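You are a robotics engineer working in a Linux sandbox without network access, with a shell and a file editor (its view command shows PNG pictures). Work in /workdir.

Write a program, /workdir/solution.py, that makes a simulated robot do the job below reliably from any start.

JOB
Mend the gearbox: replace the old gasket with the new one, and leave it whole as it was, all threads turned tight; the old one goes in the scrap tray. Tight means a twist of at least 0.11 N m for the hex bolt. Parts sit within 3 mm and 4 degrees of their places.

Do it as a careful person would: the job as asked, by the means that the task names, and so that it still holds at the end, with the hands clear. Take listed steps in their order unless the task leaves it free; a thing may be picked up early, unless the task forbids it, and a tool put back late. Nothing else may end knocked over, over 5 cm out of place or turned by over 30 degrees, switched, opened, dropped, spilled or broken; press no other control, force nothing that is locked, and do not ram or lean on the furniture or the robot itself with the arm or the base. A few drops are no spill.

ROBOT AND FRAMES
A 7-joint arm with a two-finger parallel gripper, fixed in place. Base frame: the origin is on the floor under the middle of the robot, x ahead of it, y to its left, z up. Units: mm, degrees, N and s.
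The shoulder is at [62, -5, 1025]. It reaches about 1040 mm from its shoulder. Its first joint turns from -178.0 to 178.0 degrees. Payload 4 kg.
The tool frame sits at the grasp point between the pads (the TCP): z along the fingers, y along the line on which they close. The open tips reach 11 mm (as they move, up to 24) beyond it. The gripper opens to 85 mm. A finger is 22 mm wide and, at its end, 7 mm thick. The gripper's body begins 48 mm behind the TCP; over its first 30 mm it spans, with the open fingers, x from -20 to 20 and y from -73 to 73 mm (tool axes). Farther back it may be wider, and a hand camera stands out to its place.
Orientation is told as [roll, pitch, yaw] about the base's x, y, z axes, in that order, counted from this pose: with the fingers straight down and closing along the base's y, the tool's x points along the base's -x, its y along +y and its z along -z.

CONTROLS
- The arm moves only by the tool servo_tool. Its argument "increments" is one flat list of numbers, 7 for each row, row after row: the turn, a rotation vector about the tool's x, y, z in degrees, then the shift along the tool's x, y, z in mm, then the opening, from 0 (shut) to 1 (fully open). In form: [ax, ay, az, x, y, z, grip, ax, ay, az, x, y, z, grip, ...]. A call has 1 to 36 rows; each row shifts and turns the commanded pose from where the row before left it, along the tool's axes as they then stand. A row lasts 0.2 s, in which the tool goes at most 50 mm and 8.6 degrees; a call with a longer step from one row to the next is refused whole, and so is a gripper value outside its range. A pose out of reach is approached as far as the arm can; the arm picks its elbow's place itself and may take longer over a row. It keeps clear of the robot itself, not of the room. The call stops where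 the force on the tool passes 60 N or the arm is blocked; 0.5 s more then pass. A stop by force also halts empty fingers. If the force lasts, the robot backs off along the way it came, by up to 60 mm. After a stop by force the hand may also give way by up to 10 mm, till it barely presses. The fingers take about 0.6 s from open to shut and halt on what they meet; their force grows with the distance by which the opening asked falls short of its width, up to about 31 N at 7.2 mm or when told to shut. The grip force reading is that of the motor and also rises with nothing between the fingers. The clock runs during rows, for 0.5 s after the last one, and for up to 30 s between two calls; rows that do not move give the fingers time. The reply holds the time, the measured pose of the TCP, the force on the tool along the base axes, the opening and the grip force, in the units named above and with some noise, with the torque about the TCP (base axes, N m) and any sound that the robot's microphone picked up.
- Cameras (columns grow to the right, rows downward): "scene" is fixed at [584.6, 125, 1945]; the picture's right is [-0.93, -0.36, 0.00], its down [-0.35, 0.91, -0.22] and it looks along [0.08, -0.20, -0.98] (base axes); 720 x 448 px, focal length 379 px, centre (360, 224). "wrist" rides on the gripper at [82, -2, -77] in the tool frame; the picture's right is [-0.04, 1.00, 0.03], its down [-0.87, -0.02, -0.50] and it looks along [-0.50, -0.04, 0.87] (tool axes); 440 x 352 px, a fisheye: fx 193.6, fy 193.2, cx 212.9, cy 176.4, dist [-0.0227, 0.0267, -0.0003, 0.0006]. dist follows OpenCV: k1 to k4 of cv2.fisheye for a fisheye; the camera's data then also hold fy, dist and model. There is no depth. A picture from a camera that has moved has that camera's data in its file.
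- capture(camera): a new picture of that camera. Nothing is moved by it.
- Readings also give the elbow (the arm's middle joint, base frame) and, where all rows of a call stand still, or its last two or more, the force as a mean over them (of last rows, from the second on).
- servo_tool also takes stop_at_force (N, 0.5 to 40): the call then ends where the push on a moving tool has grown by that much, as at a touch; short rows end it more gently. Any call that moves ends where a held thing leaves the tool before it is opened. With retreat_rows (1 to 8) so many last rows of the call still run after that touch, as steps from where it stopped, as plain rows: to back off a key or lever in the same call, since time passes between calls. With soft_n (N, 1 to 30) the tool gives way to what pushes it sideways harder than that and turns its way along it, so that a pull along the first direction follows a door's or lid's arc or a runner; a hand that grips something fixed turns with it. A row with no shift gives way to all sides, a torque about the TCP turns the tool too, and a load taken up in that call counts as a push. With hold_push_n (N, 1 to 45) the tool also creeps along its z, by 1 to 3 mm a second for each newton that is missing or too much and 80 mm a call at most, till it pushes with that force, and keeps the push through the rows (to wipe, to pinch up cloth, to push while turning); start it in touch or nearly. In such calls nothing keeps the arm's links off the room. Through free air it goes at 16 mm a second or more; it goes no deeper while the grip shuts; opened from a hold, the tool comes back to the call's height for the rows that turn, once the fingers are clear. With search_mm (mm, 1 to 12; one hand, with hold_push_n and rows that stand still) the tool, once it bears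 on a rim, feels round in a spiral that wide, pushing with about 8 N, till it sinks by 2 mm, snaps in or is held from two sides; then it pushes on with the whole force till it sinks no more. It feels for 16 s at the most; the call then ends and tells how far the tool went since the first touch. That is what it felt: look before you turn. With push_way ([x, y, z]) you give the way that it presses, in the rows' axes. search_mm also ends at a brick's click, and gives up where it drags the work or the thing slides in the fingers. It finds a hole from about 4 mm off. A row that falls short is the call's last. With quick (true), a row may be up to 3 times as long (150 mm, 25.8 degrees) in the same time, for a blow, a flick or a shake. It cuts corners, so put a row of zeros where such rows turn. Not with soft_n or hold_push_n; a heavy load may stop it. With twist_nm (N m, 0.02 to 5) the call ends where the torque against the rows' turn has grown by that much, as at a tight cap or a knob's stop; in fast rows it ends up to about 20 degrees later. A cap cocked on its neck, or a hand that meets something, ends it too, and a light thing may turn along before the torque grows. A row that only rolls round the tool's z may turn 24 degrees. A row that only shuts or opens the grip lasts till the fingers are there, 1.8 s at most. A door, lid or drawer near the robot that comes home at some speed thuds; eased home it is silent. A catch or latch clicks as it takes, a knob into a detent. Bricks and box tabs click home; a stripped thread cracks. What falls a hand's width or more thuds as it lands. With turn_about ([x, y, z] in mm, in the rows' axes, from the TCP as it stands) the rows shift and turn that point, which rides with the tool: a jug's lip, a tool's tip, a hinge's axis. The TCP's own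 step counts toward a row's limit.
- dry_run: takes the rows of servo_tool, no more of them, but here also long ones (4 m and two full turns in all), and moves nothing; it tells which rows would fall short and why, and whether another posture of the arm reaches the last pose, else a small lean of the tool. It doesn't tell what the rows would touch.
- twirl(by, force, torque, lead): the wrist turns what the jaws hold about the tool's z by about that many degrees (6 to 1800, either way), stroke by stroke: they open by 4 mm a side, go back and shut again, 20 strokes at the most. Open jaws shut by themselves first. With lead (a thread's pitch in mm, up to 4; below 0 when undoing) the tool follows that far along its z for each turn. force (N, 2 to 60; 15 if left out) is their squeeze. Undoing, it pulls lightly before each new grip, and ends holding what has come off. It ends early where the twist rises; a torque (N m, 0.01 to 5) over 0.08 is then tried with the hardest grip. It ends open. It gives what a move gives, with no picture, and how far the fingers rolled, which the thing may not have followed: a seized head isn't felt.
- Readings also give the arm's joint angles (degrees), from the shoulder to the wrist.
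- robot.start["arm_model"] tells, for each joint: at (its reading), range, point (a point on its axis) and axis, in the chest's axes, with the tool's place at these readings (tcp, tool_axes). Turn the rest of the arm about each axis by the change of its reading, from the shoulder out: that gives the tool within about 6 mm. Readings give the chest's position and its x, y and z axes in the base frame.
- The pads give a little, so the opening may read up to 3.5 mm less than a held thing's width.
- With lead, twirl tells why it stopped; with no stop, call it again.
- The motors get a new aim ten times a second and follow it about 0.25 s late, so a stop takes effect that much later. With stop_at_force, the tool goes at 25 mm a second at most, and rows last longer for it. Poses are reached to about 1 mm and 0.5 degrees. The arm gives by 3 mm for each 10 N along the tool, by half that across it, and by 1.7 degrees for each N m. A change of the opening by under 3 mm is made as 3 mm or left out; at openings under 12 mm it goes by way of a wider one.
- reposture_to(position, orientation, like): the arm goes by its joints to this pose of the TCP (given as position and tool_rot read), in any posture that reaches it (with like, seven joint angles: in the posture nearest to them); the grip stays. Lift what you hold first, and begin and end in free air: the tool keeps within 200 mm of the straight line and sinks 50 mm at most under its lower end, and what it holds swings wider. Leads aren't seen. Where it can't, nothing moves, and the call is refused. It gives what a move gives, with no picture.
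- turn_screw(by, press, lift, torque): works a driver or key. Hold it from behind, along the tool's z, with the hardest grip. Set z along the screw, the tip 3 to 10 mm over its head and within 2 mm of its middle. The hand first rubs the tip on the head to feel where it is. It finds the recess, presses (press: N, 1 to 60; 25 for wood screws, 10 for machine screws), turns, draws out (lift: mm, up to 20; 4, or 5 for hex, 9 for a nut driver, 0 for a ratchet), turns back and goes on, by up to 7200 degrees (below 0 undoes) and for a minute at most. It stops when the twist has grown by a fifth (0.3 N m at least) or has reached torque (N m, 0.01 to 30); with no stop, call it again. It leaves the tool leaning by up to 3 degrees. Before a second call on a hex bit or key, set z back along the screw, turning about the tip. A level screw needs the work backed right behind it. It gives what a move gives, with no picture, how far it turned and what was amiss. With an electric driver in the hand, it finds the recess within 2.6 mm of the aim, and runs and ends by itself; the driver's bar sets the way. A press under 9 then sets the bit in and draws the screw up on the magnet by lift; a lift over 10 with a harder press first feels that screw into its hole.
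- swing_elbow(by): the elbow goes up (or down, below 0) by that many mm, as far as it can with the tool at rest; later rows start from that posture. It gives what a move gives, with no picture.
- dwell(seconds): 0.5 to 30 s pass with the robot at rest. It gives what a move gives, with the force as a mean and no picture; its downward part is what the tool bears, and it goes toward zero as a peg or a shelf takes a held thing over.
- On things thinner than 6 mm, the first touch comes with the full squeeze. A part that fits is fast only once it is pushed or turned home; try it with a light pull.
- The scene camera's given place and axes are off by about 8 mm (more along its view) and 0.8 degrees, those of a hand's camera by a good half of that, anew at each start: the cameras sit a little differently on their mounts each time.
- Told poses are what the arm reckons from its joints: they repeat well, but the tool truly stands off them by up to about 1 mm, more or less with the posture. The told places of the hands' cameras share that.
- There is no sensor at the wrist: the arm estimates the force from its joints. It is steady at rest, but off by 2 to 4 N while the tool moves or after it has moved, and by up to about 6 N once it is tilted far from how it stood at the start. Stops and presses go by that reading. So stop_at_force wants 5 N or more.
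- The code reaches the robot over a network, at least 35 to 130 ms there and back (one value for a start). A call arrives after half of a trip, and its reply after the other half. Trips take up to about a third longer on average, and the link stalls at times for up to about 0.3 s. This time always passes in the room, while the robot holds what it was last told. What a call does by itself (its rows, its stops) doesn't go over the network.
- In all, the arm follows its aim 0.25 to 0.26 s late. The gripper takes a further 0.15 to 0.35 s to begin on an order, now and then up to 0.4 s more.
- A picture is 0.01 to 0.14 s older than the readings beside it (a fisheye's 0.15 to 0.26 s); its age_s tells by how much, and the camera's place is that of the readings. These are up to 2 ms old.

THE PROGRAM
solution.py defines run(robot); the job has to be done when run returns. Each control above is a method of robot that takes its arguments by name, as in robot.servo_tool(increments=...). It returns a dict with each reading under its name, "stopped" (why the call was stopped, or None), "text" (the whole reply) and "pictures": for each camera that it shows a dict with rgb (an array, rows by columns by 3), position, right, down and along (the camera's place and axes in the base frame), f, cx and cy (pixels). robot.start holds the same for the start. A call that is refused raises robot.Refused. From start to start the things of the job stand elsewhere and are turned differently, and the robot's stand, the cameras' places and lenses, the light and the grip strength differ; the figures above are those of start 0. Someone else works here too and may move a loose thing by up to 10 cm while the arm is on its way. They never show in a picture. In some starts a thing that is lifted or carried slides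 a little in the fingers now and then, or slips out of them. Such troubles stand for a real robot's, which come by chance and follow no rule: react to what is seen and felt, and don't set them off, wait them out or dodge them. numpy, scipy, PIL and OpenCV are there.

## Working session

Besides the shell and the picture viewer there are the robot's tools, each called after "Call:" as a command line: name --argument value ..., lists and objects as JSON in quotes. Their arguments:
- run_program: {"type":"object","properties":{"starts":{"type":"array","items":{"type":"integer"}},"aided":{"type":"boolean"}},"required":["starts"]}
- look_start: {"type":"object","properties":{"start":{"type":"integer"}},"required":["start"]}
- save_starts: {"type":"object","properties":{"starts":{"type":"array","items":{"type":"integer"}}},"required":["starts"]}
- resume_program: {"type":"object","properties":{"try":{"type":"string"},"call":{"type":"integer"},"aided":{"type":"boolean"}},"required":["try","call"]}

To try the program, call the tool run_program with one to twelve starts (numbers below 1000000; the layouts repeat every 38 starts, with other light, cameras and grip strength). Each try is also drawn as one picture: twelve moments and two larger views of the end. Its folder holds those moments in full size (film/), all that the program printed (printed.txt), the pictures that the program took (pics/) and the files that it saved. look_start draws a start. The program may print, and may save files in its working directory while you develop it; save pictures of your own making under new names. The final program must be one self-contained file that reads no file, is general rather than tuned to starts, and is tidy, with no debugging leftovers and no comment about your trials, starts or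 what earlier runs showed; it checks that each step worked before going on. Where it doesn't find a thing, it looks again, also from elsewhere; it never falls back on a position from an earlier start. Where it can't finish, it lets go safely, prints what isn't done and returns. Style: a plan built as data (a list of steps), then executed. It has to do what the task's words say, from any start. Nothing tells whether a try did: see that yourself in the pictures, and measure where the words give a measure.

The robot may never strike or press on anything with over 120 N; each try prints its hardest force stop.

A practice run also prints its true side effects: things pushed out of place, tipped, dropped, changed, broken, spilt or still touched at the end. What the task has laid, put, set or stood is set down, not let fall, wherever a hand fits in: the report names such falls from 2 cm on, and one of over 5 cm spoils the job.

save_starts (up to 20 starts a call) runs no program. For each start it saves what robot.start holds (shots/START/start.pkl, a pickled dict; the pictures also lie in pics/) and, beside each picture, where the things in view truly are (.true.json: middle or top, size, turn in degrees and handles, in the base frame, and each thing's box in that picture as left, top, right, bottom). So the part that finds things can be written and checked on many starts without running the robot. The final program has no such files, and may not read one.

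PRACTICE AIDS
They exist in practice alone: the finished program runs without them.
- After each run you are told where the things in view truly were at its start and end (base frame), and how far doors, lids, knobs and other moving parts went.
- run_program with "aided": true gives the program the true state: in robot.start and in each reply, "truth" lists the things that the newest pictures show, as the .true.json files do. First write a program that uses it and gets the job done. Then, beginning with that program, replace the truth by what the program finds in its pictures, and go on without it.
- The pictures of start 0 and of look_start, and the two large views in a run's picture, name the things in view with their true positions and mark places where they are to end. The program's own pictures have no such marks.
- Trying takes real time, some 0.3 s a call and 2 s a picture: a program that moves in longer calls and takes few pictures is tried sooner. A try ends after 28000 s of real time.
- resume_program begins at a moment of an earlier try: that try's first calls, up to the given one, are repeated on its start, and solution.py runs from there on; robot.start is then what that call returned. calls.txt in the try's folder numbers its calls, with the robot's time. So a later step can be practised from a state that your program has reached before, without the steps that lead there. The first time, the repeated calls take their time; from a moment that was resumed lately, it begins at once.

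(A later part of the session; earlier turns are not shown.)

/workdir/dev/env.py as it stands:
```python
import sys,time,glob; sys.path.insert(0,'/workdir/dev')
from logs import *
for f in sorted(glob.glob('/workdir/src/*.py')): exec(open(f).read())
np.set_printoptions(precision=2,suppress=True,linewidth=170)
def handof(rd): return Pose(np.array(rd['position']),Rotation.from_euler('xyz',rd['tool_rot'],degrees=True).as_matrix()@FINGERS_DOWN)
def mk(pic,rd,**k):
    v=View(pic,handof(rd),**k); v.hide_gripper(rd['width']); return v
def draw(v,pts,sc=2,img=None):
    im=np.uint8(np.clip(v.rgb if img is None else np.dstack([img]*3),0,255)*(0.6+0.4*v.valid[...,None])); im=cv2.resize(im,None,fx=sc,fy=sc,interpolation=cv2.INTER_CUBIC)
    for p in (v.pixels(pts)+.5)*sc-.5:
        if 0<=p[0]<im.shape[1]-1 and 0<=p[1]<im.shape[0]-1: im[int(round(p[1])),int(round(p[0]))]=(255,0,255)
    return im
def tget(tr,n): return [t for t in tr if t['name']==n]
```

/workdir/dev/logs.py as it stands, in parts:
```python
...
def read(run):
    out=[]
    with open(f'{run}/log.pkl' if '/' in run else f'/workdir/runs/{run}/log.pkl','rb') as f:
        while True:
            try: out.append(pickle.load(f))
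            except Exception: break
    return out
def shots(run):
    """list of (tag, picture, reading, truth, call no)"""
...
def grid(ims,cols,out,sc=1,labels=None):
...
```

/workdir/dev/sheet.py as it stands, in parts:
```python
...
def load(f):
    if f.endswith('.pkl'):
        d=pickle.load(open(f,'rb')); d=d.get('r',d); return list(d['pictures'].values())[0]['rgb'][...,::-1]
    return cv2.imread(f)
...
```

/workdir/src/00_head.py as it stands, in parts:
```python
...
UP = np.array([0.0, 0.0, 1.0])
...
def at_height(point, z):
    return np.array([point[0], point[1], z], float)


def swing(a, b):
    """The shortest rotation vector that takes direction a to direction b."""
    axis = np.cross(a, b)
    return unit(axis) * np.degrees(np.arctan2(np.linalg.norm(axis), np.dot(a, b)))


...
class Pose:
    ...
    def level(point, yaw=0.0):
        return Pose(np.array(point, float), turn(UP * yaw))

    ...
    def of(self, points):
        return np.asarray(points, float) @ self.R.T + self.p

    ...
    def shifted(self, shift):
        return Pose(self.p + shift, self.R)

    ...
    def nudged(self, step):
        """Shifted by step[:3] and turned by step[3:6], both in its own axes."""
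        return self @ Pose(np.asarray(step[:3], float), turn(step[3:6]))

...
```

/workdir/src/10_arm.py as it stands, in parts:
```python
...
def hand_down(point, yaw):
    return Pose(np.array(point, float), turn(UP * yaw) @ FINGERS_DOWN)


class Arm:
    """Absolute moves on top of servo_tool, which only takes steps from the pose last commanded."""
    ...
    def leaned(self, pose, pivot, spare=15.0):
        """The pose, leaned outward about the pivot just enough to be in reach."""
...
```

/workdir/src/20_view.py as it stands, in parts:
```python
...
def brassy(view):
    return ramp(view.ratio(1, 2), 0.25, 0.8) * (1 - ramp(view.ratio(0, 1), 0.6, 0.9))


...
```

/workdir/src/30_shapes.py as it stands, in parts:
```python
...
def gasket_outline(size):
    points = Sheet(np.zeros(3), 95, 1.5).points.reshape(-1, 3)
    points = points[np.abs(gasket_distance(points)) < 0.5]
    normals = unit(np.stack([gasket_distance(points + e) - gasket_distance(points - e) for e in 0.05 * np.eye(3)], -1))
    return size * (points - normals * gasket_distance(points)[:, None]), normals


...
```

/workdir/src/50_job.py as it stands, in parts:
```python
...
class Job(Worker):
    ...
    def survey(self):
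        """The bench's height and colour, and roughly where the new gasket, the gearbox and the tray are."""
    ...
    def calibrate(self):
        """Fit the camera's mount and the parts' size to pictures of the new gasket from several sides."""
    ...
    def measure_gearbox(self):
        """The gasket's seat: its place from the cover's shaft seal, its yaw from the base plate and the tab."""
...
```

```bash
cd /workdir && python3 dev/trace.py 019_start12 'stand bolt' | cut -c1-200 | head -90
```

```text
## 5 stand bolt 1 on the bench @ 39
40 servo 150.7 [808.2, -104.7, 996.9] [  0  17 173] F [-1  0  0] w 85.1   
41 cap ('hex b', [744, -136, 867], 3, 0) ('side ', [709, -84, 874], -88, 0)
42 servo 154.1 [742.3, -20.0, 942.4] [  0  10 173] F [-1 -1 -1] w 25.2   
43 cap ('hex b', [746, -20, 871], 70, 0) ('side ', [709, -84, 874], -88, 0)
    fit bolt 1 v1 f3 sh 0.82 moved 0.7 tilt 0.0 err [ 0.4  0.2 -0. ] -17.0 ttilt 0
44 servo 155.3 [742.7, -19.2, 923.6] [  0  10 173] F [-2  0  0] w 25.2   
45 servo 157.6 [743.0, -19.2, 909.6] [  0  10 173] F [1 0 1] w 25.2   
     lower -0.6
46 servo 158.8 [742.9, -19.9, 909.6] [  0  10 173] F [ 0 -1  0] w 13.7   
47 servo 161.1 [743.2, -19.6, 942.1] [  0  10 173] F [ 0 -1 -1] w 12.4   
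48 servo 163.5 [818.8, -27.9, 973.6] [  0  14 173] F [0 0 0] w 12.4   
49 cap ('hex b', [825, -29, 935], 51, 1) ('side ', [709, -84, 874], -88, 0)
50 servo 165.5 [818.0, -28.0, 869.8] [  0  10 173] F [-2 -1  0] w 12.4   
51 cap ('hex b', [821, -29, 831], 52, 4) ('side ', [709, -84, 874], -88, 0)
52 servo 166.3 [818.3, -27.9, 867.4] [  0  10 173] F [1 1 1] w 12.4   
53 servo 169.3 [819.1, -27.4, 858.6] [  0  10 173] F [-1  0 -1] w 12.4 stopped in row 10: the force on the tool changed by as much   
     lower 0.4
54 servo 170.5 [817.7, -27.6, 859.0] [  0  10 173] F [ 1  0 -1] w 25.2   
55 servo 172.4 [817.6, -27.6, 888.4] [  0  10 173] F [-2  0  0] w 25.2   
56 cap ('hex b', [828, -11, 806], -72, 80) ('side ', [709, -84, 874], -88, 0)
    fit bolt 1 v1 f3 sh 0.46 moved 16.5 tilt 0.0 err [-2.2 -0.9 13.6] 5.0 ttilt 80
## 7 stand bolt 2 on the bench @ 74
75 servo 272.7 [808.6, -105.2, 996.3] [  0  17 173] F [ 0 -1  1] w 85.1   
76 cap ('hex b', [744, -136, 867], 3, 0) ('side ', [709, -84, 874], -88, 0)
77 servo 276.3 [666.1, -137.8, 942.3] [  0  11 173] F [ 0 -1  0] w 25.2   
78 cap ('hex b', [670, -138, 871], 53, 0) ('side ', [709, -84, 874], -88, 0)
    fit bolt 2 v1 f3 sh 0.81 moved 0.6 tilt 0.0 err [ 1.2 -0.2 -0. ] 0.0 ttilt 0
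79 servo 277.5 [667.0, -138.0, 923.4] [  0  11 173] F [ 0 -1  2] w 25.2   
80 servo 279.9 [667.2, -138.0, 909.7] [  0  11 173] F [-1 -2  1] w 25.2   
     lower -0.5
81 servo 281.0 [667.2, -138.1, 910.0] [  0  11 173] F [-1 -1  1] w 12.4   
82 servo 283.2 [667.2, -138.3, 942.3] [  0  11 173] F [-1  1 -1] w 12.4   
83 servo 286.1 [817.2, -70.1, 973.3] [  0  15 173] F [-1 -2  0] w 12.4   
84 cap ('hex b', [823, -71, 934], 53, 4) ('hex b', [744, -136, 867], 3, 0)
85 servo 287.8 [817.8, -69.7, 869.9] [  0  11 173] F [0 0 1] w 0.0 stopped in row 6: the held thing left the tool; the commande  
     trouble Unfinished('stopped in row 6: the held thing left the tool; the commanded pose is now the measured one')
```

```bash
cd /workdir && python3 dev/trace.py 019_start7 'find|calib|measure' | cut -c1-170 | grep -v servo | head -70
```

```text
## 1 find the things on the bench @ 1
3 cap ('hex b', [631, -50, 859], -94, 0) ('side ', [674, 1, 866], -94, 0)
5 cap ('hex b', [634, 68, 858], -94, 0) ('side ', [674, 1, 866], -94, 0)
    fit the new gasket v2 f4 sh 0.84 moved 3.4 tilt 0.0 err [-0.5 -2.2  5.7] 0.7 ttilt 0
## 2 calibrate the hand camera @ 5
7 cap ('new g', [710, 326, 809], -97, 0) ('hex b', [718, 63, 858], -94, 0)
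    fit the new gasket v1 f4 sh 1.00 moved 2.4 tilt 0.0 err [-2.1 -3.6  5. ] 0.6 ttilt 0
9 cap ('new g', [710, 326, 809], -97, 0) ('hex b', [634, 68, 858], -94, 0)
    fit the new gasket v1 f4 sh 1.00 moved 4.9 tilt 0.0 err [1.6 0.1 7.9] 0.8 ttilt 0
11 cap ('new g', [710, 326, 809], -97, 0) ('hex b', [718, 63, 858], -94, 0)
    fit the new gasket v1 f4 sh 1.00 moved 3.2 tilt 0.0 err [4.8 0.9 6.4] 0.7 ttilt 0
13 cap ('new g', [710, 326, 809], -97, 0) ('hex b', [718, 63, 858], -94, 0)
    fit the new gasket v1 f4 sh 1.00 moved 2.2 tilt 0.0 err [-0.4  6.5  5.4] 0.6 ttilt 0
16 cap ('hex b', [631, -50, 859], -94, 0) ('side ', [674, 1, 866], -94, 0)
19 cap ('hex b', [634, 68, 858], -94, 0) ('side ', [674, 1, 866], -94, 0)
22 cap ('new g', [710, 326, 809], -97, 0) ('hex b', [634, 68, 858], -94, 0)
25 cap ('hex b', [631, -50, 859], -94, 0) ('hex b', [705, -55, 859], 88, 0)
    fit the new gasket v4 f4 sh 0.81 moved 0.7 tilt 0.0 err [ 0.9 -0.1  3.6] 0.7 ttilt 0
     trouble Unfinished('the pictures of the new gasket do not agree')
## 2 calibrate the hand camera @ 25
27 cap ('new g', [710, 326, 809], -97, 0) ('hex b', [718, 63, 858], -94, 0)
    fit the new gasket v1 f4 sh 1.00 moved 1.9 tilt 0.0 err [-2.1 -3.5  5. ] 0.6 ttilt 0
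29 cap ('new g', [710, 326, 809], -97, 0) ('hex b', [634, 68, 858], -94, 0)
    fit the new gasket v1 f4 sh 1.00 moved 4.5 tilt 0.0 err [1.6 0.  7.4] 0.8 ttilt 0
31 cap ('new g', [710, 326, 809], -97, 0) ('hex b', [718, 63, 858], -94, 0)
    fit the new gasket v1 f4 sh 1.00 moved 3.5 tilt 0.0 err [5.1 0.7 6.6] 0.7 ttilt 0
33 cap ('new g', [710, 326, 809], -97, 0) ('hex b', [718, 63, 858], -94, 0)
    fit the new gasket v1 f4 sh 1.00 moved 2.3 tilt 0.0 err [-0.2  6.7  5.3] 0.6 ttilt 0
## 3 measure the gearbox @ 33
35 cap ('side ', [674, 1, 866], -94, 0) ('hex b', [705, -55, 859], 88, 0)
37 cap ('hex b', [631, -50, 859], -94, 0) ('side ', [674, 1, 866], -94, 0)
39 cap ('side ', [674, 1, 866], -94, 0) ('hex b', [631, -50, 859], -94, 0)
41 cap ('side ', [674, 1, 866], -94, 0) ('hex b', [634, 68, 858], -94, 0)
44 cap ('hex b', [631, -50, 859], -94, 0) ('side ', [674, 1, 866], -94, 0)
47 cap ('hex b', [634, 68, 858], -94, 0) ('side ', [674, 1, 866], -94, 0)
50 cap ('new g', [710, 326, 809], -97, 0) ('hex b', [634, 68, 858], -94, 0)
53 cap ('hex b', [631, -50, 859], -94, 0) ('hex b', [705, -55, 859], 88, 0)
    fit the new gasket v4 f4 sh 0.36 moved 9.9 tilt 0.0 err [-0.3  1.8 -2.8] 3.7 ttilt 0
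     trouble Unfinished('the new gasket is not seen')
## 3 measure the gearbox @ 53
55 cap ('side ', [674, 1, 866], -94, 0) ('hex b', [705, -55, 859], 88, 0)
57 cap ('hex b', [631, -50, 859], -94, 0) ('side ', [674, 1, 866], -94, 0)
59 cap ('side ', [674, 1, 866], -94, 0) ('hex b', [631, -50, 859], -94, 0)
61 cap ('side ', [674, 1, 866], -94, 0) ('hex b', [634, 68, 858], -94, 0)
64 cap ('hex b', [631, -50, 859], -94, 0) ('side ', [674, 1, 866], -94, 0)
67 cap ('hex b', [634, 68, 858], -94, 0) ('side ', [674, 1, 866], -94, 0)
70 cap ('new g', [710, 326, 809], -97, 0) ('hex b', [634, 68, 858], -94, 0)
73 cap ('hex b', [631, -50, 859], -94, 0) ('hex b', [705, -55, 859], 88, 0)
    fit the new gasket v4 f4 sh 0.36 moved 9.0 tilt 0.0 err [ 0.1  1.7 -2.4] 3.7 ttilt 0
     trouble Unfinished('the new gasket is not seen')
## 3 measure the gearbox @ 73
75 cap ('side ', [674, 1, 866], -94, 0) ('hex b', [705, -55, 859], 88, 0)
77 cap ('hex b', [631, -50, 859], -94, 0) ('side ', [674, 1, 866], -94, 0)
79 cap ('side ', [674, 1, 866], -94, 0) ('hex b', [631, -50, 859], -94, 0)
81 cap ('side ', [674, 1, 866], -94, 0) ('hex b', [634, 68, 858], -94, 0)
84 cap ('hex b', [631, -50, 859], -94, 0) ('side ', [674, 1, 866], -94, 0)
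87 cap ('hex b', [634, 68, 858], -94, 0) ('side ', [674, 1, 866], -94, 0)
90 cap ('new g', [710, 326, 809], -97, 0) ('hex b', [634, 68, 858], -94, 0)
93 cap ('hex b', [631, -50, 859], -94, 0) ('hex b', [705, -55, 859], 88, 0)
    fit the new gasket v4 f4 sh 0.35 moved 9.4 tilt 0.0 err [ 0.3  2.1 -2.9] 3.7 ttilt 0
     trouble Unfinished('the new gasket is not seen')
```

```bash
cd /workdir && cat > tmp/t3.py <<'E'
exec(open('/workdir/dev/env.py').read())
for st in (7,8,9,10,12,20,21,24):
    L=read(f'019_start{st}')
    steps=[kw for n,kw,r in L if n=='note' and kw['kind']=='step']
    S=shots(f'019_start{st}'); tr=sum((s[3] for s in S[:8]),[]); c=tget(tr,'side cover')[0]; g=tget(tr,'new gasket')[0]
    k=[s for s in steps if s['i']==3][0]['state']
    print(st,np.array(k['mount']),'size %.3f %.3f'%(k['size'],c['size'][0]/155.8),g['size'],'gz %.1f'%k['parts'][0][0][2],g['foot_top_z'],[kw['text'][:60] for n,kw,r in L if n=='note' and kw['kind']=='trouble'][:3])
    print('   ages',[round(s[1].get('age_s',0),2) for s in S[:10]])
E
python3 tmp/t3.py; python3 - <<'E'
exec(open('/workdir/dev/env.py').read())
S=shots('019_start7')
grid([S[i][1]['rgb'] for i in (0,1,2,3,4,5,14,15,16,17)],4,'tmp/a.png',1)
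E
```

```text
7 [-8.17  2.54 -0.22  0.11  1.53 -2.5 ] size 1.039 1.027 [160.0, 132.0, 2.0] gz 807.8 [808.0, 810.0] ["Unfinished('the pictures of the new gasket do not agree')", "Unfinished('the new gasket is not seen')", "Unfinished('the new gasket is not seen')"]
   ages [0.24, 0.24, 0.23, 0.22, 0.24, 0.25, 0.25, 0.25, 0.23, 0.22]
8 [ 0.87 -1.93 -1.99 -0.06  0.32 -0.01] size 1.012 1.014 [158.0, 130.0, 2.0] gz 814.0 [813.0, 814.0] ["Unfinished('bolt 1 slipped out of the fingers')", "Unfinished('bolt 1 is nowhere to be seen')", "Unfinished('bolt 1 could not be gripped')"]
   ages [0.19, 0.2, 0.18, 0.19, 0.2, 0.2, 0.18, 0.19, 0.2, 0.2]
9 [ 2.17 -1.19  5.08 -0.19  0.13 -0.4 ] size 1.021 1.027 [160.0, 132.0, 2.0] gz 823.7 [824.0, 825.0] ["Unfinished('the old gasket is nowhere to be seen')", "Unfinished('the old gasket is nowhere to be seen')", "Unfinished('the old gasket is nowhere to be seen')"]
   ages [0.21, 0.22, 0.19, 0.21, 0.21, 0.21, 0.19, 0.2, 0.21, 0.19]
10 [-0.94  2.11  9.62  0.28  0.04 -0.21] size 1.037 1.033 [161.0, 133.0, 2.0] gz 808.9 [807.0, 809.0] ["Unfinished('bolt 1 slipped out of the fingers')", "Unfinished('bolt 1 is nowhere to be seen')", "Unfinished('bolt 1 could not be gripped')"]
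   ages [0.22, 0.23, 0.21, 0.22, 0.22, 0.23, 0.23, 0.22, 0.22, 0.21]
12 [-1.54  0.15 -0.78 -0.57  0.07 -0.12] size 1.011 1.014 [158.0, 130.0, 2.0] gz 817.2 [816.0, 818.0] ["Unfinished('stopped in row 6: the held thing left the tool; "]
   ages [0.17, 0.17, 0.18, 0.17, 0.16, 0.19, 0.16, 0.16, 0.17, 0.17]
20 [ 0.98 -2.72 -1.    0.23 -0.07 -0.02] size 1.002 1.008 [157.0, 129.0, 2.0] gz 814.1 [814.0, 816.0] ["Unfinished('bolt 1 is nowhere to be seen')", "Unfinished('bolt 1 is nowhere to be seen')", "Unfinished('bolt 1 is nowhere to be seen')"]
   ages [0.17, 0.19, 0.17, 0.17, 0.17, 0.2, 0.2, 0.18, 0.18, 0.19]
21 [-1.39  1.59 -2.51 -0.37  0.39  0.21] size 1.047 1.046 [163.0, 135.0, 2.0] gz 808.1 [808.0, 809.0] ["Unfinished('the gearbox is not seen clearly')", "Unfinished('bolt 3 slipped out of the fingers')", "Unfinished('bolt 3 is nowhere to be seen')"]
   ages [0.25, 0.24, 0.25, 0.23, 0.25, 0.24, 0.23, 0.23, 0.22, 0.23]
24 [ 5.09  1.01  5.95 -0.36  0.17  0.18] size 1.052 1.053 [164.0, 135.0, 2.0] gz 823.7 [822.0, 824.0] ["Unfinished('the old gasket is nowhere to be seen')", "Unfinished('the old gasket is nowhere to be seen')", "Unfinished('the old gasket is nowhere to be seen')"]
   ages [0.16, 0.17, 0.18, 0.15, 0.18, 0.16, 0.18, 0.17, 0.17, 0.16]
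```

View /workdir/tmp/a.png

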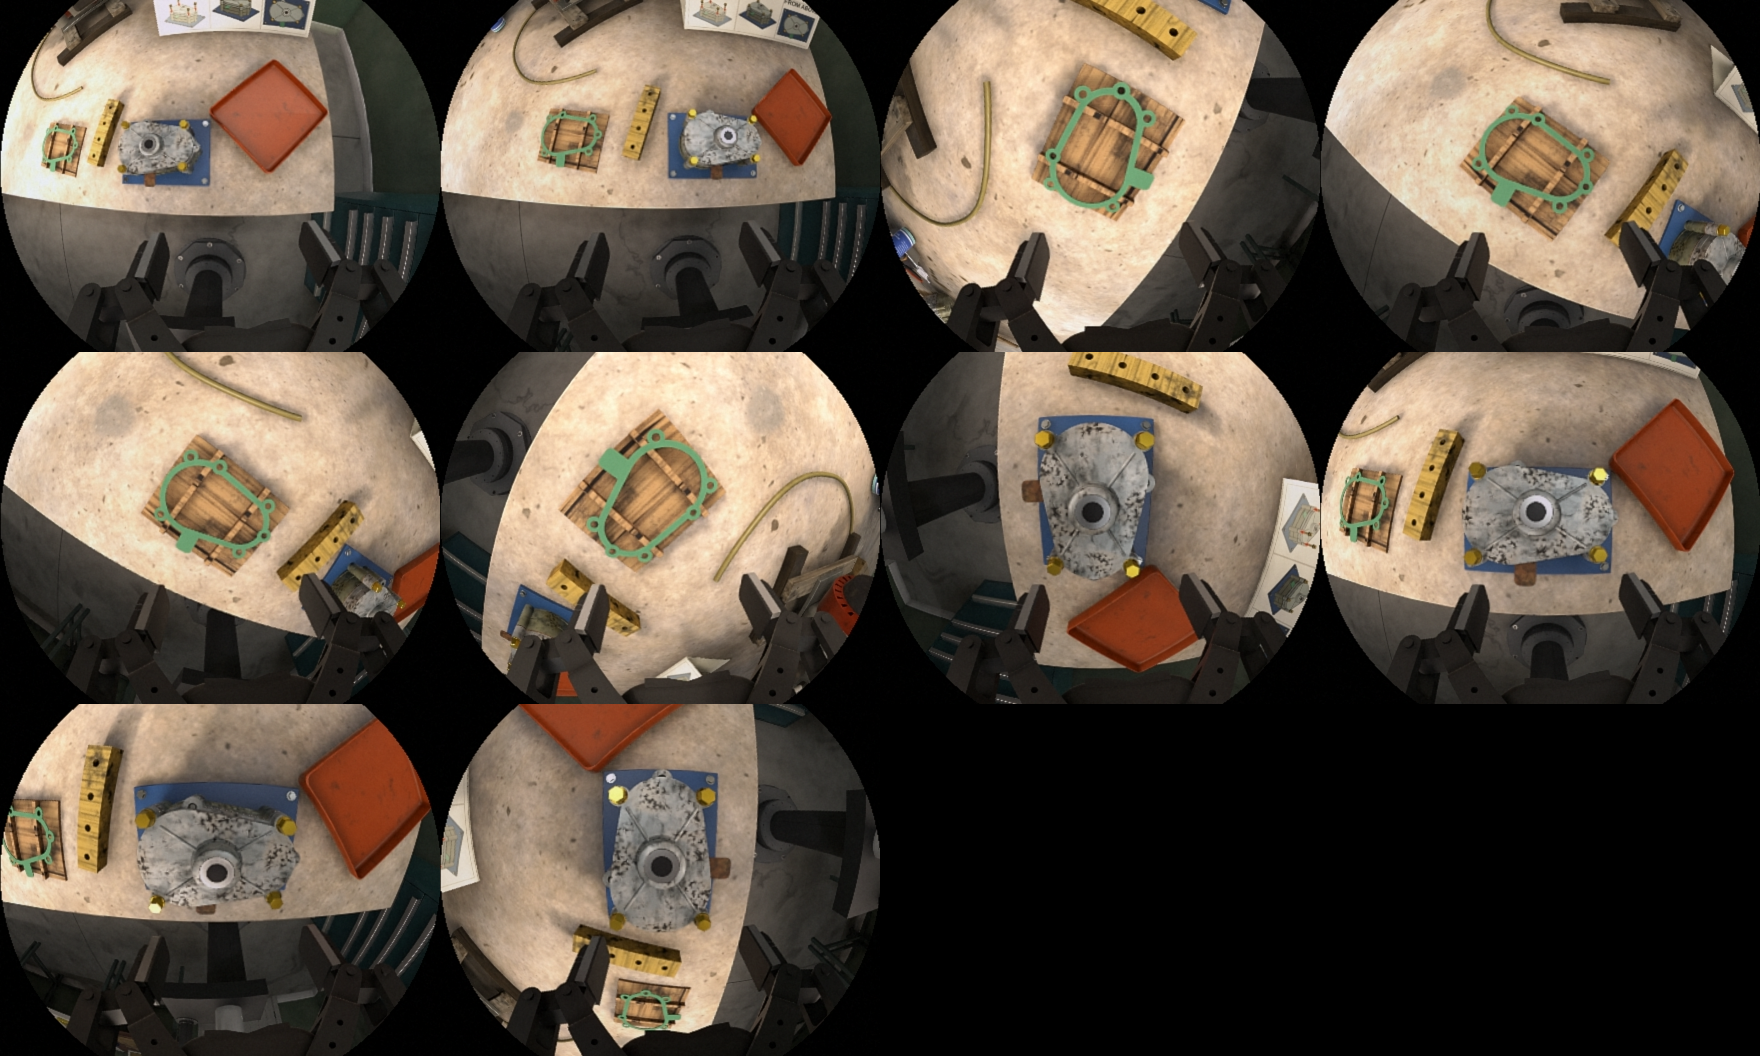

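```bash
cd /workdir && cat > tmp/t4.py <<'E'
exec(open('/workdir/dev/env.py').read())
class R: pass
_ls=least_squares
def least_squares(f,x0,**k):
    r=_ls(f,x0,**k)
    if len(x0)==11 and V: print('   ',r.x,'cost %.1f n %d nfev %d st %d'%(r.cost,len(r.fun),r.nfev,r.status),'rms %.2f'%np.median(np.abs(r.fun)))
    return r
V='-v' in sys.argv
runs=[a for a in sys.argv[1:] if a!='-v'] or [f'012_start{s}' for s in range(1,7)]+[f'019_start{s}' for s in (7,8,9,10,12,20,21,24)]
for run in runs:
    L=read(run); S=shots(run); r=R(); r.start=L[0][2]; j=Job(r); it=iter(S)
    def nxt(*a,**k):
        tag,p,rd,tr,n=next(it); return mk(p,rd,mount=j.mount,white=j.white)
    j.overview=lambda sides:[nxt() for _ in sides]; j.look=nxt
    T=lambda n:tget(sum((s[3] for s in S[:10]),[]),n)[0]
    try:
        t0=time.time(); j.survey(); t1=time.time(); c=T('side cover'); s=c['size'][0]/155.8
        F=Pose.level([*c['centre'][:2],c['foot_top_z'][0]],c['yaw']).nudged([-5.75*s,-3.2*s,0,0,0,0])
        j.calibrate(); t2=time.time()
        if run.startswith('019'): it=iter([x for x in S if x[0].startswith('measure')])
        j.measure_gearbox(); print(run,'seat',j.seat.p-F.p,round(j.seat.yaw-F.yaw,1),'s %.3f %.3f'%(j.size,s),'mount',j.mount,np.array([t1-t0,t2-t1,time.time()-t2]))
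    except Unfinished as e: print(run,e)
E
python3 tmp/t4.py -v 019_start7 019_start21 019_start10
```

```text
    [ 4.86  1.17 -6.53  2.87  3.06 -6.71  1.42  0.9  -0.16  1.21 -2.63] cost 28.4 n 1898 nfev 15 st 2 rms 0.11
    [-0.02 -0.01  0.03 -0.06  0.16 -6.65  1.73  0.5  -0.09  1.19 -2.58] cost 95.6 n 2164 nfev 4 st 2 rms 0.13
    [-0.   -0.01 -0.02 -0.01  0.14 -6.64  1.58  0.19 -0.14  1.19 -2.58] cost 56.4 n 2116 nfev 4 st 2 rms 0.16
    [ 0.   -0.01  0.02  0.01  0.05 -6.62  1.54  0.06 -0.15  1.19 -2.59] cost 37.5 n 2093 nfev 5 st 2 rms 0.12
019_start7 the pictures of the new gasket do not agree
    [-4.06 -2.4  -6.25 -0.51  3.57 -1.79  1.69  0.02 -0.3   0.41  0.69] cost 22.1 n 1898 nfev 19 st 2 rms 0.10
    [-0.03  0.03 -0.05  0.35  0.82 -1.47  1.64 -1.84 -0.34  0.39  0.31] cost 74.9 n 2675 nfev 7 st 2 rms 0.18
    [-0.01  0.01  0.01  0.08  0.21 -1.42  1.63 -2.33 -0.35  0.39  0.24] cost 49.1 n 2691 nfev 5 st 2 rms 0.16
    [-0.    0.   -0.01  0.03  0.08 -1.39  1.59 -2.51 -0.37  0.39  0.21] cost 33.8 n 2693 nfev 5 st 2 rms 0.11
019_start21 the gearbox is not seen clearly
    [  7.07  -0.4  -16.03   1.46   3.21  -2.17   1.18  10.64   0.1    0.5   -1.34] cost 17.5 n 1898 nfev 18 st 2 rms 0.09
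    [-0.12  0.04  0.06 -0.86  0.18 -1.15  2.2  10.24  0.33  0.14 -0.55] cost 101.9 n 2474 nfev 8 st 2 rms 0.13
    [-0.03  0.01 -0.   -0.26  0.19 -1.04  2.13  9.8   0.29  0.08 -0.29] cost 47.3 n 2736 nfev 8 st 2 rms 0.14
    [-0.01  0.   -0.   -0.09  0.08 -0.94  2.11  9.62  0.28  0.04 -0.21] cost 35.4 n 2772 nfev 7 st 2 rms 0.11
019_start10 seat [0.31 0.95 0.23] -0.3 s 1.037 1.033 mount [-0.94  2.11  9.62  0.28  0.04 -0.21] [1.97 1.   0.08]
```

```bash
cd /workdir && python3 - <<'E'
exec(open('/workdir/dev/env.py').read())
import json
class R: pass
for n in range(38):
    T=sum((json.load(open(f)) if isinstance(json.load(open(f)),list) else json.load(open(f))['things'] for f in glob.glob(f'shots/{n}/pics/*.true.json')),[])
    r=R(); r.start=pickle.load(open(f'shots/{n}/start.pkl','rb')); arm=Arm(r)
    g=lambda k:(tget(T,k) or [None])[0]
    t,c,ng=g('scrap tray'),g('side cover'),g('new gasket')
    def lean(p,z):
        p=at_height(p,z); h=hand_down(p+UP*47,180).shifted(UP*35); return np.linalg.norm(swing(-UP,arm.leaned(h,p+UP*35,8).R[:,2]))
    b=c['foot_top_z'][0]-54
    print(n,'tray',t and (t['centre'][:2],t['size'],t['yaw'],'lean %.0f'%lean(t['centre'],b+5)),'box',c['centre'][:2],c['yaw'],c['size'][0],'lean %.0f'%lean(c['centre'],b+54),'new',ng and (ng['centre'][:2],ng['yaw'],'%.0f'%lean(ng['centre'],b-11)))
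E
```

```text
0 tray None box [635.0, -43.0] -85.0 158.0 lean 0 new ([578.0, 279.0], 80.0, '0')
1 tray ([561.0, -397.0], [229.0, 199.0, 28.0], -104.0, 'lean 0') box [545.0, -154.0] -93.0 157.0 lean 0 new ([599.0, 170.0], 36.0, '0')
2 tray None box [693.0, -19.0] -93.0 161.0 lean 0 new ([745.0, 339.0], 71.0, '9')
3 tray None box [670.0, -109.0] -91.0 159.0 lean 0 new ([697.0, 229.0], -120.0, '0')
4 tray None box [620.0, -60.0] -95.0 164.0 lean 0 new ([671.0, 261.0], -61.0, '0')
5 tray None box [547.0, -79.0] -86.0 158.0 lean 0 new ([586.0, 222.0], -121.0, '0')
6 tray ([686.0, -264.0], [239.0, 177.0, 31.0], -96.0, 'lean 0') box [595.0, -38.0] -87.0 156.0 lean 0 new ([651.0, 311.0], 56.0, '0')
7 tray None box [674.0, 1.0] -94.0 160.0 lean 0 new ([710.0, 326.0], -97.0, '2')
8 tray ([585.0, -270.0], [227.0, 191.0, 28.0], -93.0, 'lean 0') box [546.0, -44.0] -89.0 158.0 lean 0 new ([579.0, 310.0], 131.0, '0')
9 tray ([591.0, -381.0], [229.0, 183.0, 30.0], -99.0, 'lean 0') box [563.0, -135.0] -91.0 160.0 lean 0 new ([618.0, 184.0], 123.0, '0')
10 tray None box [612.0, 15.0] -84.0 161.0 lean 0 new ([557.0, 354.0], -55.0, '0')
11 tray None box [667.0, -149.0] -92.0 156.0 lean 0 new ([719.0, 204.0], -133.0, '0')
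12 tray None box [709.0, -84.0] -88.0 158.0 lean 0 new ([722.0, 204.0], -94.0, '0')
13 tray ([552.0, -351.0], [209.0, 176.0, 31.0], -100.0, 'lean 0') box [564.0, -99.0] -91.0 156.0 lean 0 new ([613.0, 198.0], -92.0, '0')
14 tray ([616.0, -380.0], [216.0, 189.0, 32.0], -77.0, 'lean 0') box [587.0, -142.0] -96.0 165.0 lean 0 new ([655.0, 162.0], -98.0, '0')
15 tray None box [639.0, -63.0] -87.0 163.0 lean 0 new ([659.0, 249.0], 63.0, '0')
16 tray None box [672.0, -84.0] -87.0 159.0 lean 0 new ([656.0, 206.0], -90.0, '0')
17 tray None box [552.0, -33.0] -91.0 159.0 lean 0 new ([540.0, 316.0], 133.0, '0')
18 tray ([661.0, -373.0], [210.0, 179.0, 30.0], -110.0, 'lean 0') box [655.0, -124.0] -90.0 157.0 lean 0 new ([608.0, 174.0], 80.0, '0')
19 tray None box [671.0, -115.0] -95.0 159.0 lean 0 new ([718.0, 193.0], 44.0, '0')
20 tray None box [699.0, 8.0] -92.0 157.0 lean 0 new ([761.0, 344.0], -104.0, '11')
21 tray None box [666.0, 33.0] -90.0 163.0 lean 0 new ([707.0, 354.0], 107.0, '4')
22 tray None box [650.0, -188.0] -97.0 167.0 lean 0 new ([743.0, 87.0], 60.0, '0')
23 tray None box [554.0, -6.0] -85.0 160.0 lean 0 new ([553.0, 299.0], -98.0, '0')
24 tray None box [708.0, -66.0] -91.0 164.0 lean 0 new ([717.0, 277.0], 136.0, '1')
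25 tray None box [673.0, -49.0] -91.0 158.0 lean 0 new ([738.0, 235.0], 82.0, '1')
26 tray ([613.0, -299.0], [215.0, 184.0, 30.0], -88.0, 'lean 0') box [620.0, -60.0] -88.0 165.0 lean 0 new ([665.0, 257.0], 85.0, '0')
27 tray None box [581.0, -47.0] -88.0 161.0 lean 0 new ([634.0, 255.0], 123.0, '0')
28 tray None box [587.0, -48.0] -95.0 159.0 lean 0 new ([681.0, 289.0], -136.0, '0')
29 tray ([577.0, -149.0], [238.0, 187.0, 28.0], -77.0, 'lean 0') box [541.0, 78.0] -86.0 160.0 lean 0 new ([591.0, 383.0], 127.0, '0')
30 tray ([562.0, -129.0], [235.0, 177.0, 30.0], -82.0, 'lean 0') box [569.0, 108.0] -85.0 156.0 lean 0 new ([499.0, 419.0], 136.0, '0')
31 tray ([632.0, -227.0], [216.0, 195.0, 28.0], -91.0, 'lean 0') box [606.0, -8.0] -93.0 158.0 lean 0 new ([656.0, 276.0], 102.0, '0')
32 tray None box [555.0, 54.0] -89.0 156.0 lean 0 new ([564.0, 355.0], -96.0, '0')
33 tray None box [686.0, -142.0] -94.0 159.0 lean 0 new ([717.0, 208.0], 94.0, '0')
34 tray None box [598.0, -74.0] -92.0 156.0 lean 0 new ([585.0, 250.0], -81.0, '0')
35 tray ([582.0, -327.0], [241.0, 183.0, 32.0], -74.0, 'lean 0') box [535.0, -90.0] -93.0 165.0 lean 0 new ([596.0, 244.0], 118.0, '0')
36 tray None box [644.0, -110.0] -90.0 162.0 lean 0 new ([688.0, 206.0], -120.0, '0')
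37 tray None box [700.0, -12.0] -93.0 163.0 lean 0 new ([779.0, 269.0], -95.0, '9')
```

```bash
cd /workdir && python3 dev/trace.py 019_start9 'take the cover' | cut -c1-170; python3 dev/trace.py 019_start24 'take the cover' | cut -c1-170; cat > tmp/t5.py <<'E'
exec(open('/workdir/dev/env.py').read())
Q=lambda p:Pose(np.array(p[0]),np.array(p[1]))
ims=[]
for run in ('019_start9','019_start24'):
    L=read(run); st=[kw for n,kw,r in L if n=='note' and kw['kind']=='step' and kw['i']==12][0]['state']
    S=[s for s in shots(run) if s[0].startswith('take the cover')]
    for tag,p,rd,tr,n in S[1:5:1]:
        v=mk(p,rd,mount=np.array(st['mount']),white=np.array(st['white'])); c=tget(tr,'side cover')[0]; s=st['size']
        F=Pose.level([*c['centre'][:2],c['centre'][2]-20.3*s],c['yaw']).nudged([-5.75*s,-3.2*s,0,0,0,0])
        pts,nr=gasket_outline(s)
        ims.append(draw(v,np.r_[F.of(pts[::3]),F.of(pts[::3]+UP*21.5*s)][:0],sc=2)[150:660,160:700])
grid(ims,4,'tmp/a.png',0.9)
E
python3 tmp/t5.py
```

```text
## 12 take the cover off @ 161
162 servo 521.8 [703.2, -174.4, 1013.8] [  0   2 166] F [-1  0  0] w 85.1   
163 cap ('hex b', [677, -154, 830], 166, 0) ('hex b', [674, -210, 830], 165, 0)
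164 servo 526.6 [560.1, -129.7, 943.6] [  0   0 -91] F [-1  1  0] w 68.4   
165 cap ('side ', [563, -134, 884], -91, 0) ('old g', [551, -134, 863], -91, 0)
    fit the cover v1 f3 sh 1.00 moved 1.1 tilt 0.0 err [ 0.3  0.8 -1.4] -0.3 ttilt 0
166 servo 527.6 [560.4, -128.2, 929.0] [  0   0 -91] F [-1  0  0] w 68.4   
167 servo 530.6 [560.4, -128.4, 911.0] [  0   0 -91] F [-1  0  1] w 68.4   
     lower -0.3
168 servo 531.9 [559.9, -128.4, 911.0] [  0   0 -92] F [-1  0  1] w 40.9   
169 servo 534.2 [560.0, -128.3, 943.6] [  0   0 -92] F [-2  1 -4] w 40.9   
170 servo 537.4 [714.3, 12.7, 982.3] [  0   0 -92] F [ 0  0 -4] w 40.9   
171 cap ('side ', [718, 7, 956], -91, 0) ('old g', [706, 7, 934], -91, 0)
    fit the cover v1 f6 sh 0.94 moved 0.9 tilt 0.7 err [-0.5  0.6 -2. ] -0.3 ttilt 0
172 servo 539.4 [714.8, 13.4, 868.3] [  0   0 -92] F [-2  0 -3] w 40.9   
173 cap ('side ', [718, 7, 842], -91, 1) ('old g', [706, 8, 821], -91, 1)
    fit the cover v1 f6 sh 0.95 moved 0.5 tilt 0.2 err [-0.4  1.5 -1.7] -0.1 ttilt 1
174 servo 540.4 [714.6, 13.3, 864.4] [  0   0 -91] F [-2  0 -3] w 40.9   
175 servo 543.0 [715.4, 13.5, 857.3] [  0   0 -92] F [-2  1 -2] w 40.9 stopped in row 10: the force on the tool changed by as much   
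     lower 1.3
176 servo 544.2 [714.9, 13.4, 857.0] [  0   0 -92] F [-1  0  0] w 67.6   
177 servo 546.1 [714.6, 13.4, 886.9] [  0   0 -92] F [ 0  1 -1] w 67.6   
178 cap ('side ', [719, 7, 831], -91, 0) ('old g', [707, 8, 809], -91, 0)
    fit the cover v1 f3 sh 0.98 moved 1.0 tilt 0.0 err [-0.6  1.2 -3. ] -0.4 ttilt 0
## 12 take the cover off @ 161
162 servo 566.7 [803.6, -82.7, 1007.7] [  0  16 174] F [0 1 1] w 85.3   
163 cap ('side ', [708, -66, 884], -91, 0) ('old g', [696, -66, 862], -91, 0)
164 servo 569.8 [700.4, -61.7, 945.8] [  0  19 179] F [-1  1  0] w 68.1   
165 cap ('side ', [708, -66, 884], -91, 0) ('old g', [696, -66, 862], -91, 0)
    fit the cover v1 f3 sh 1.00 moved 0.3 tilt 0.0 err [-0.4 -0.4 -0.5] 0.0 ttilt 0
166 servo 571.0 [699.7, -60.9, 930.8] [  0  19 179] F [-1 -2  0] w 68.1   
167 servo 574.1 [700.4, -61.2, 913.0] [  0  19 179] F [0 0 0] w 68.1   
     lower -0.4
168 servo 576.1 [700.4, -61.6, 913.1] [  0  19 179] F [0 1 0] w 41.1   
169 servo 578.5 [700.2, -61.4, 945.3] [  0  19 179] F [ 0  2 -5] w 41.1   
170 servo 581.6 [865.2, -51.9, 980.8] [  0  23 179] F [ 0 -1 -2] w 41.1   
171 cap ('side ', [875, -57, 952], -91, 6) ('old g', [865, -56, 929], -91, 6)
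    fit the cover v1 f6 sh 0.97 moved 2.2 tilt 6.3 err [-0.3  0.  -0.8] -0.2 ttilt 6
172 servo 583.8 [866.1, -51.6, 870.3] [  0  17 179] F [ 0 -1 -4] w 41.1   
173 cap ('side ', [872, -56, 840], -91, 1) ('old g', [860, -56, 818], -91, 1)
    fit the cover v1 f6 sh 0.97 moved 0.8 tilt 0.2 err [ 0.2 -1.  -0.9] -0.2 ttilt 1
174 servo 585.0 [866.5, -50.8, 866.8] [  0  17 179] F [ 2 -1 -2] w 41.1   
175 servo 587.8 [866.6, -51.1, 858.3] [  0  17 179] F [-1  1 -2] w 41.1 stopped in row 10: the force on the tool changed by as much   
     lower -0.2
176 servo 589.0 [866.7, -51.2, 858.6] [  0  17 179] F [0 0 0] w 68.4   
177 servo 591.0 [865.8, -51.0, 887.8] [  0  17 179] F [0 0 1] w 68.4   
178 cap ('side ', [873, -56, 828], -91, 0) ('old g', [861, -55, 807], -91, 0)
    fit the cover v1 f3 sh 0.97 moved 1.3 tilt 0.0 err [ 0.   0.4 -0.7] -0.1 ttilt 0
```

View /workdir/tmp/a.png

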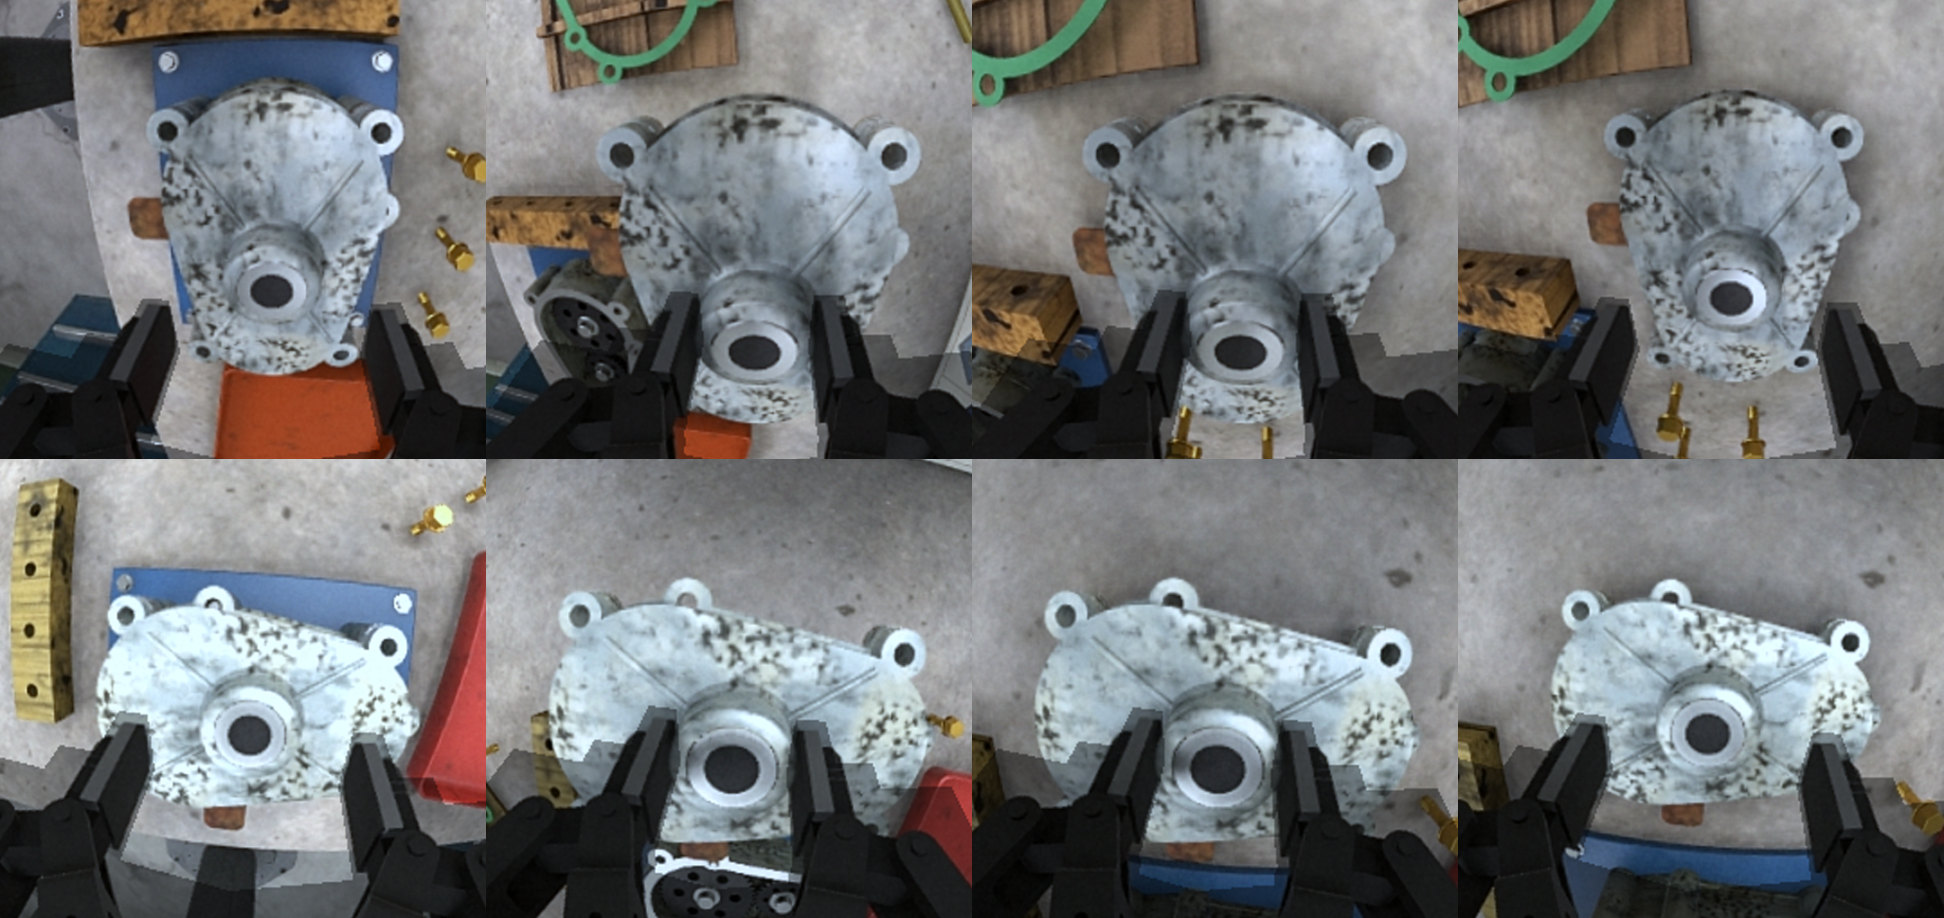

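```bash
cd /workdir && cat > tmp/t6.py <<'E'
exec(open('/workdir/dev/env.py').read())
ims=[]
for run in ('019_start20','019_start21','019_start24','019_start10'):
    L=read(run); st=[kw for n,kw,r in L if n=='note' and kw['kind']=='step' and kw['i']==4][0]['state']
    S=[s for s in shots(run) if s[0].startswith('measure')][:4:2]+[s for s in shots(run) if s[0].startswith('stand')][1:2]
    for tag,p,rd,tr,n in S:
        v=mk(p,rd,mount=np.array(st['mount']),white=np.array(st['white']))
        ims.append(draw(v,np.zeros((0,3)),sc=2)[110:520,230:630])
        ims.append(draw(v,np.zeros((0,3)),sc=2,img=brassy(v)*255)[110:520,230:630])
grid(ims,6,'tmp/a.png',0.8)
E
python3 tmp/t6.py
```

```text
(no output)
```

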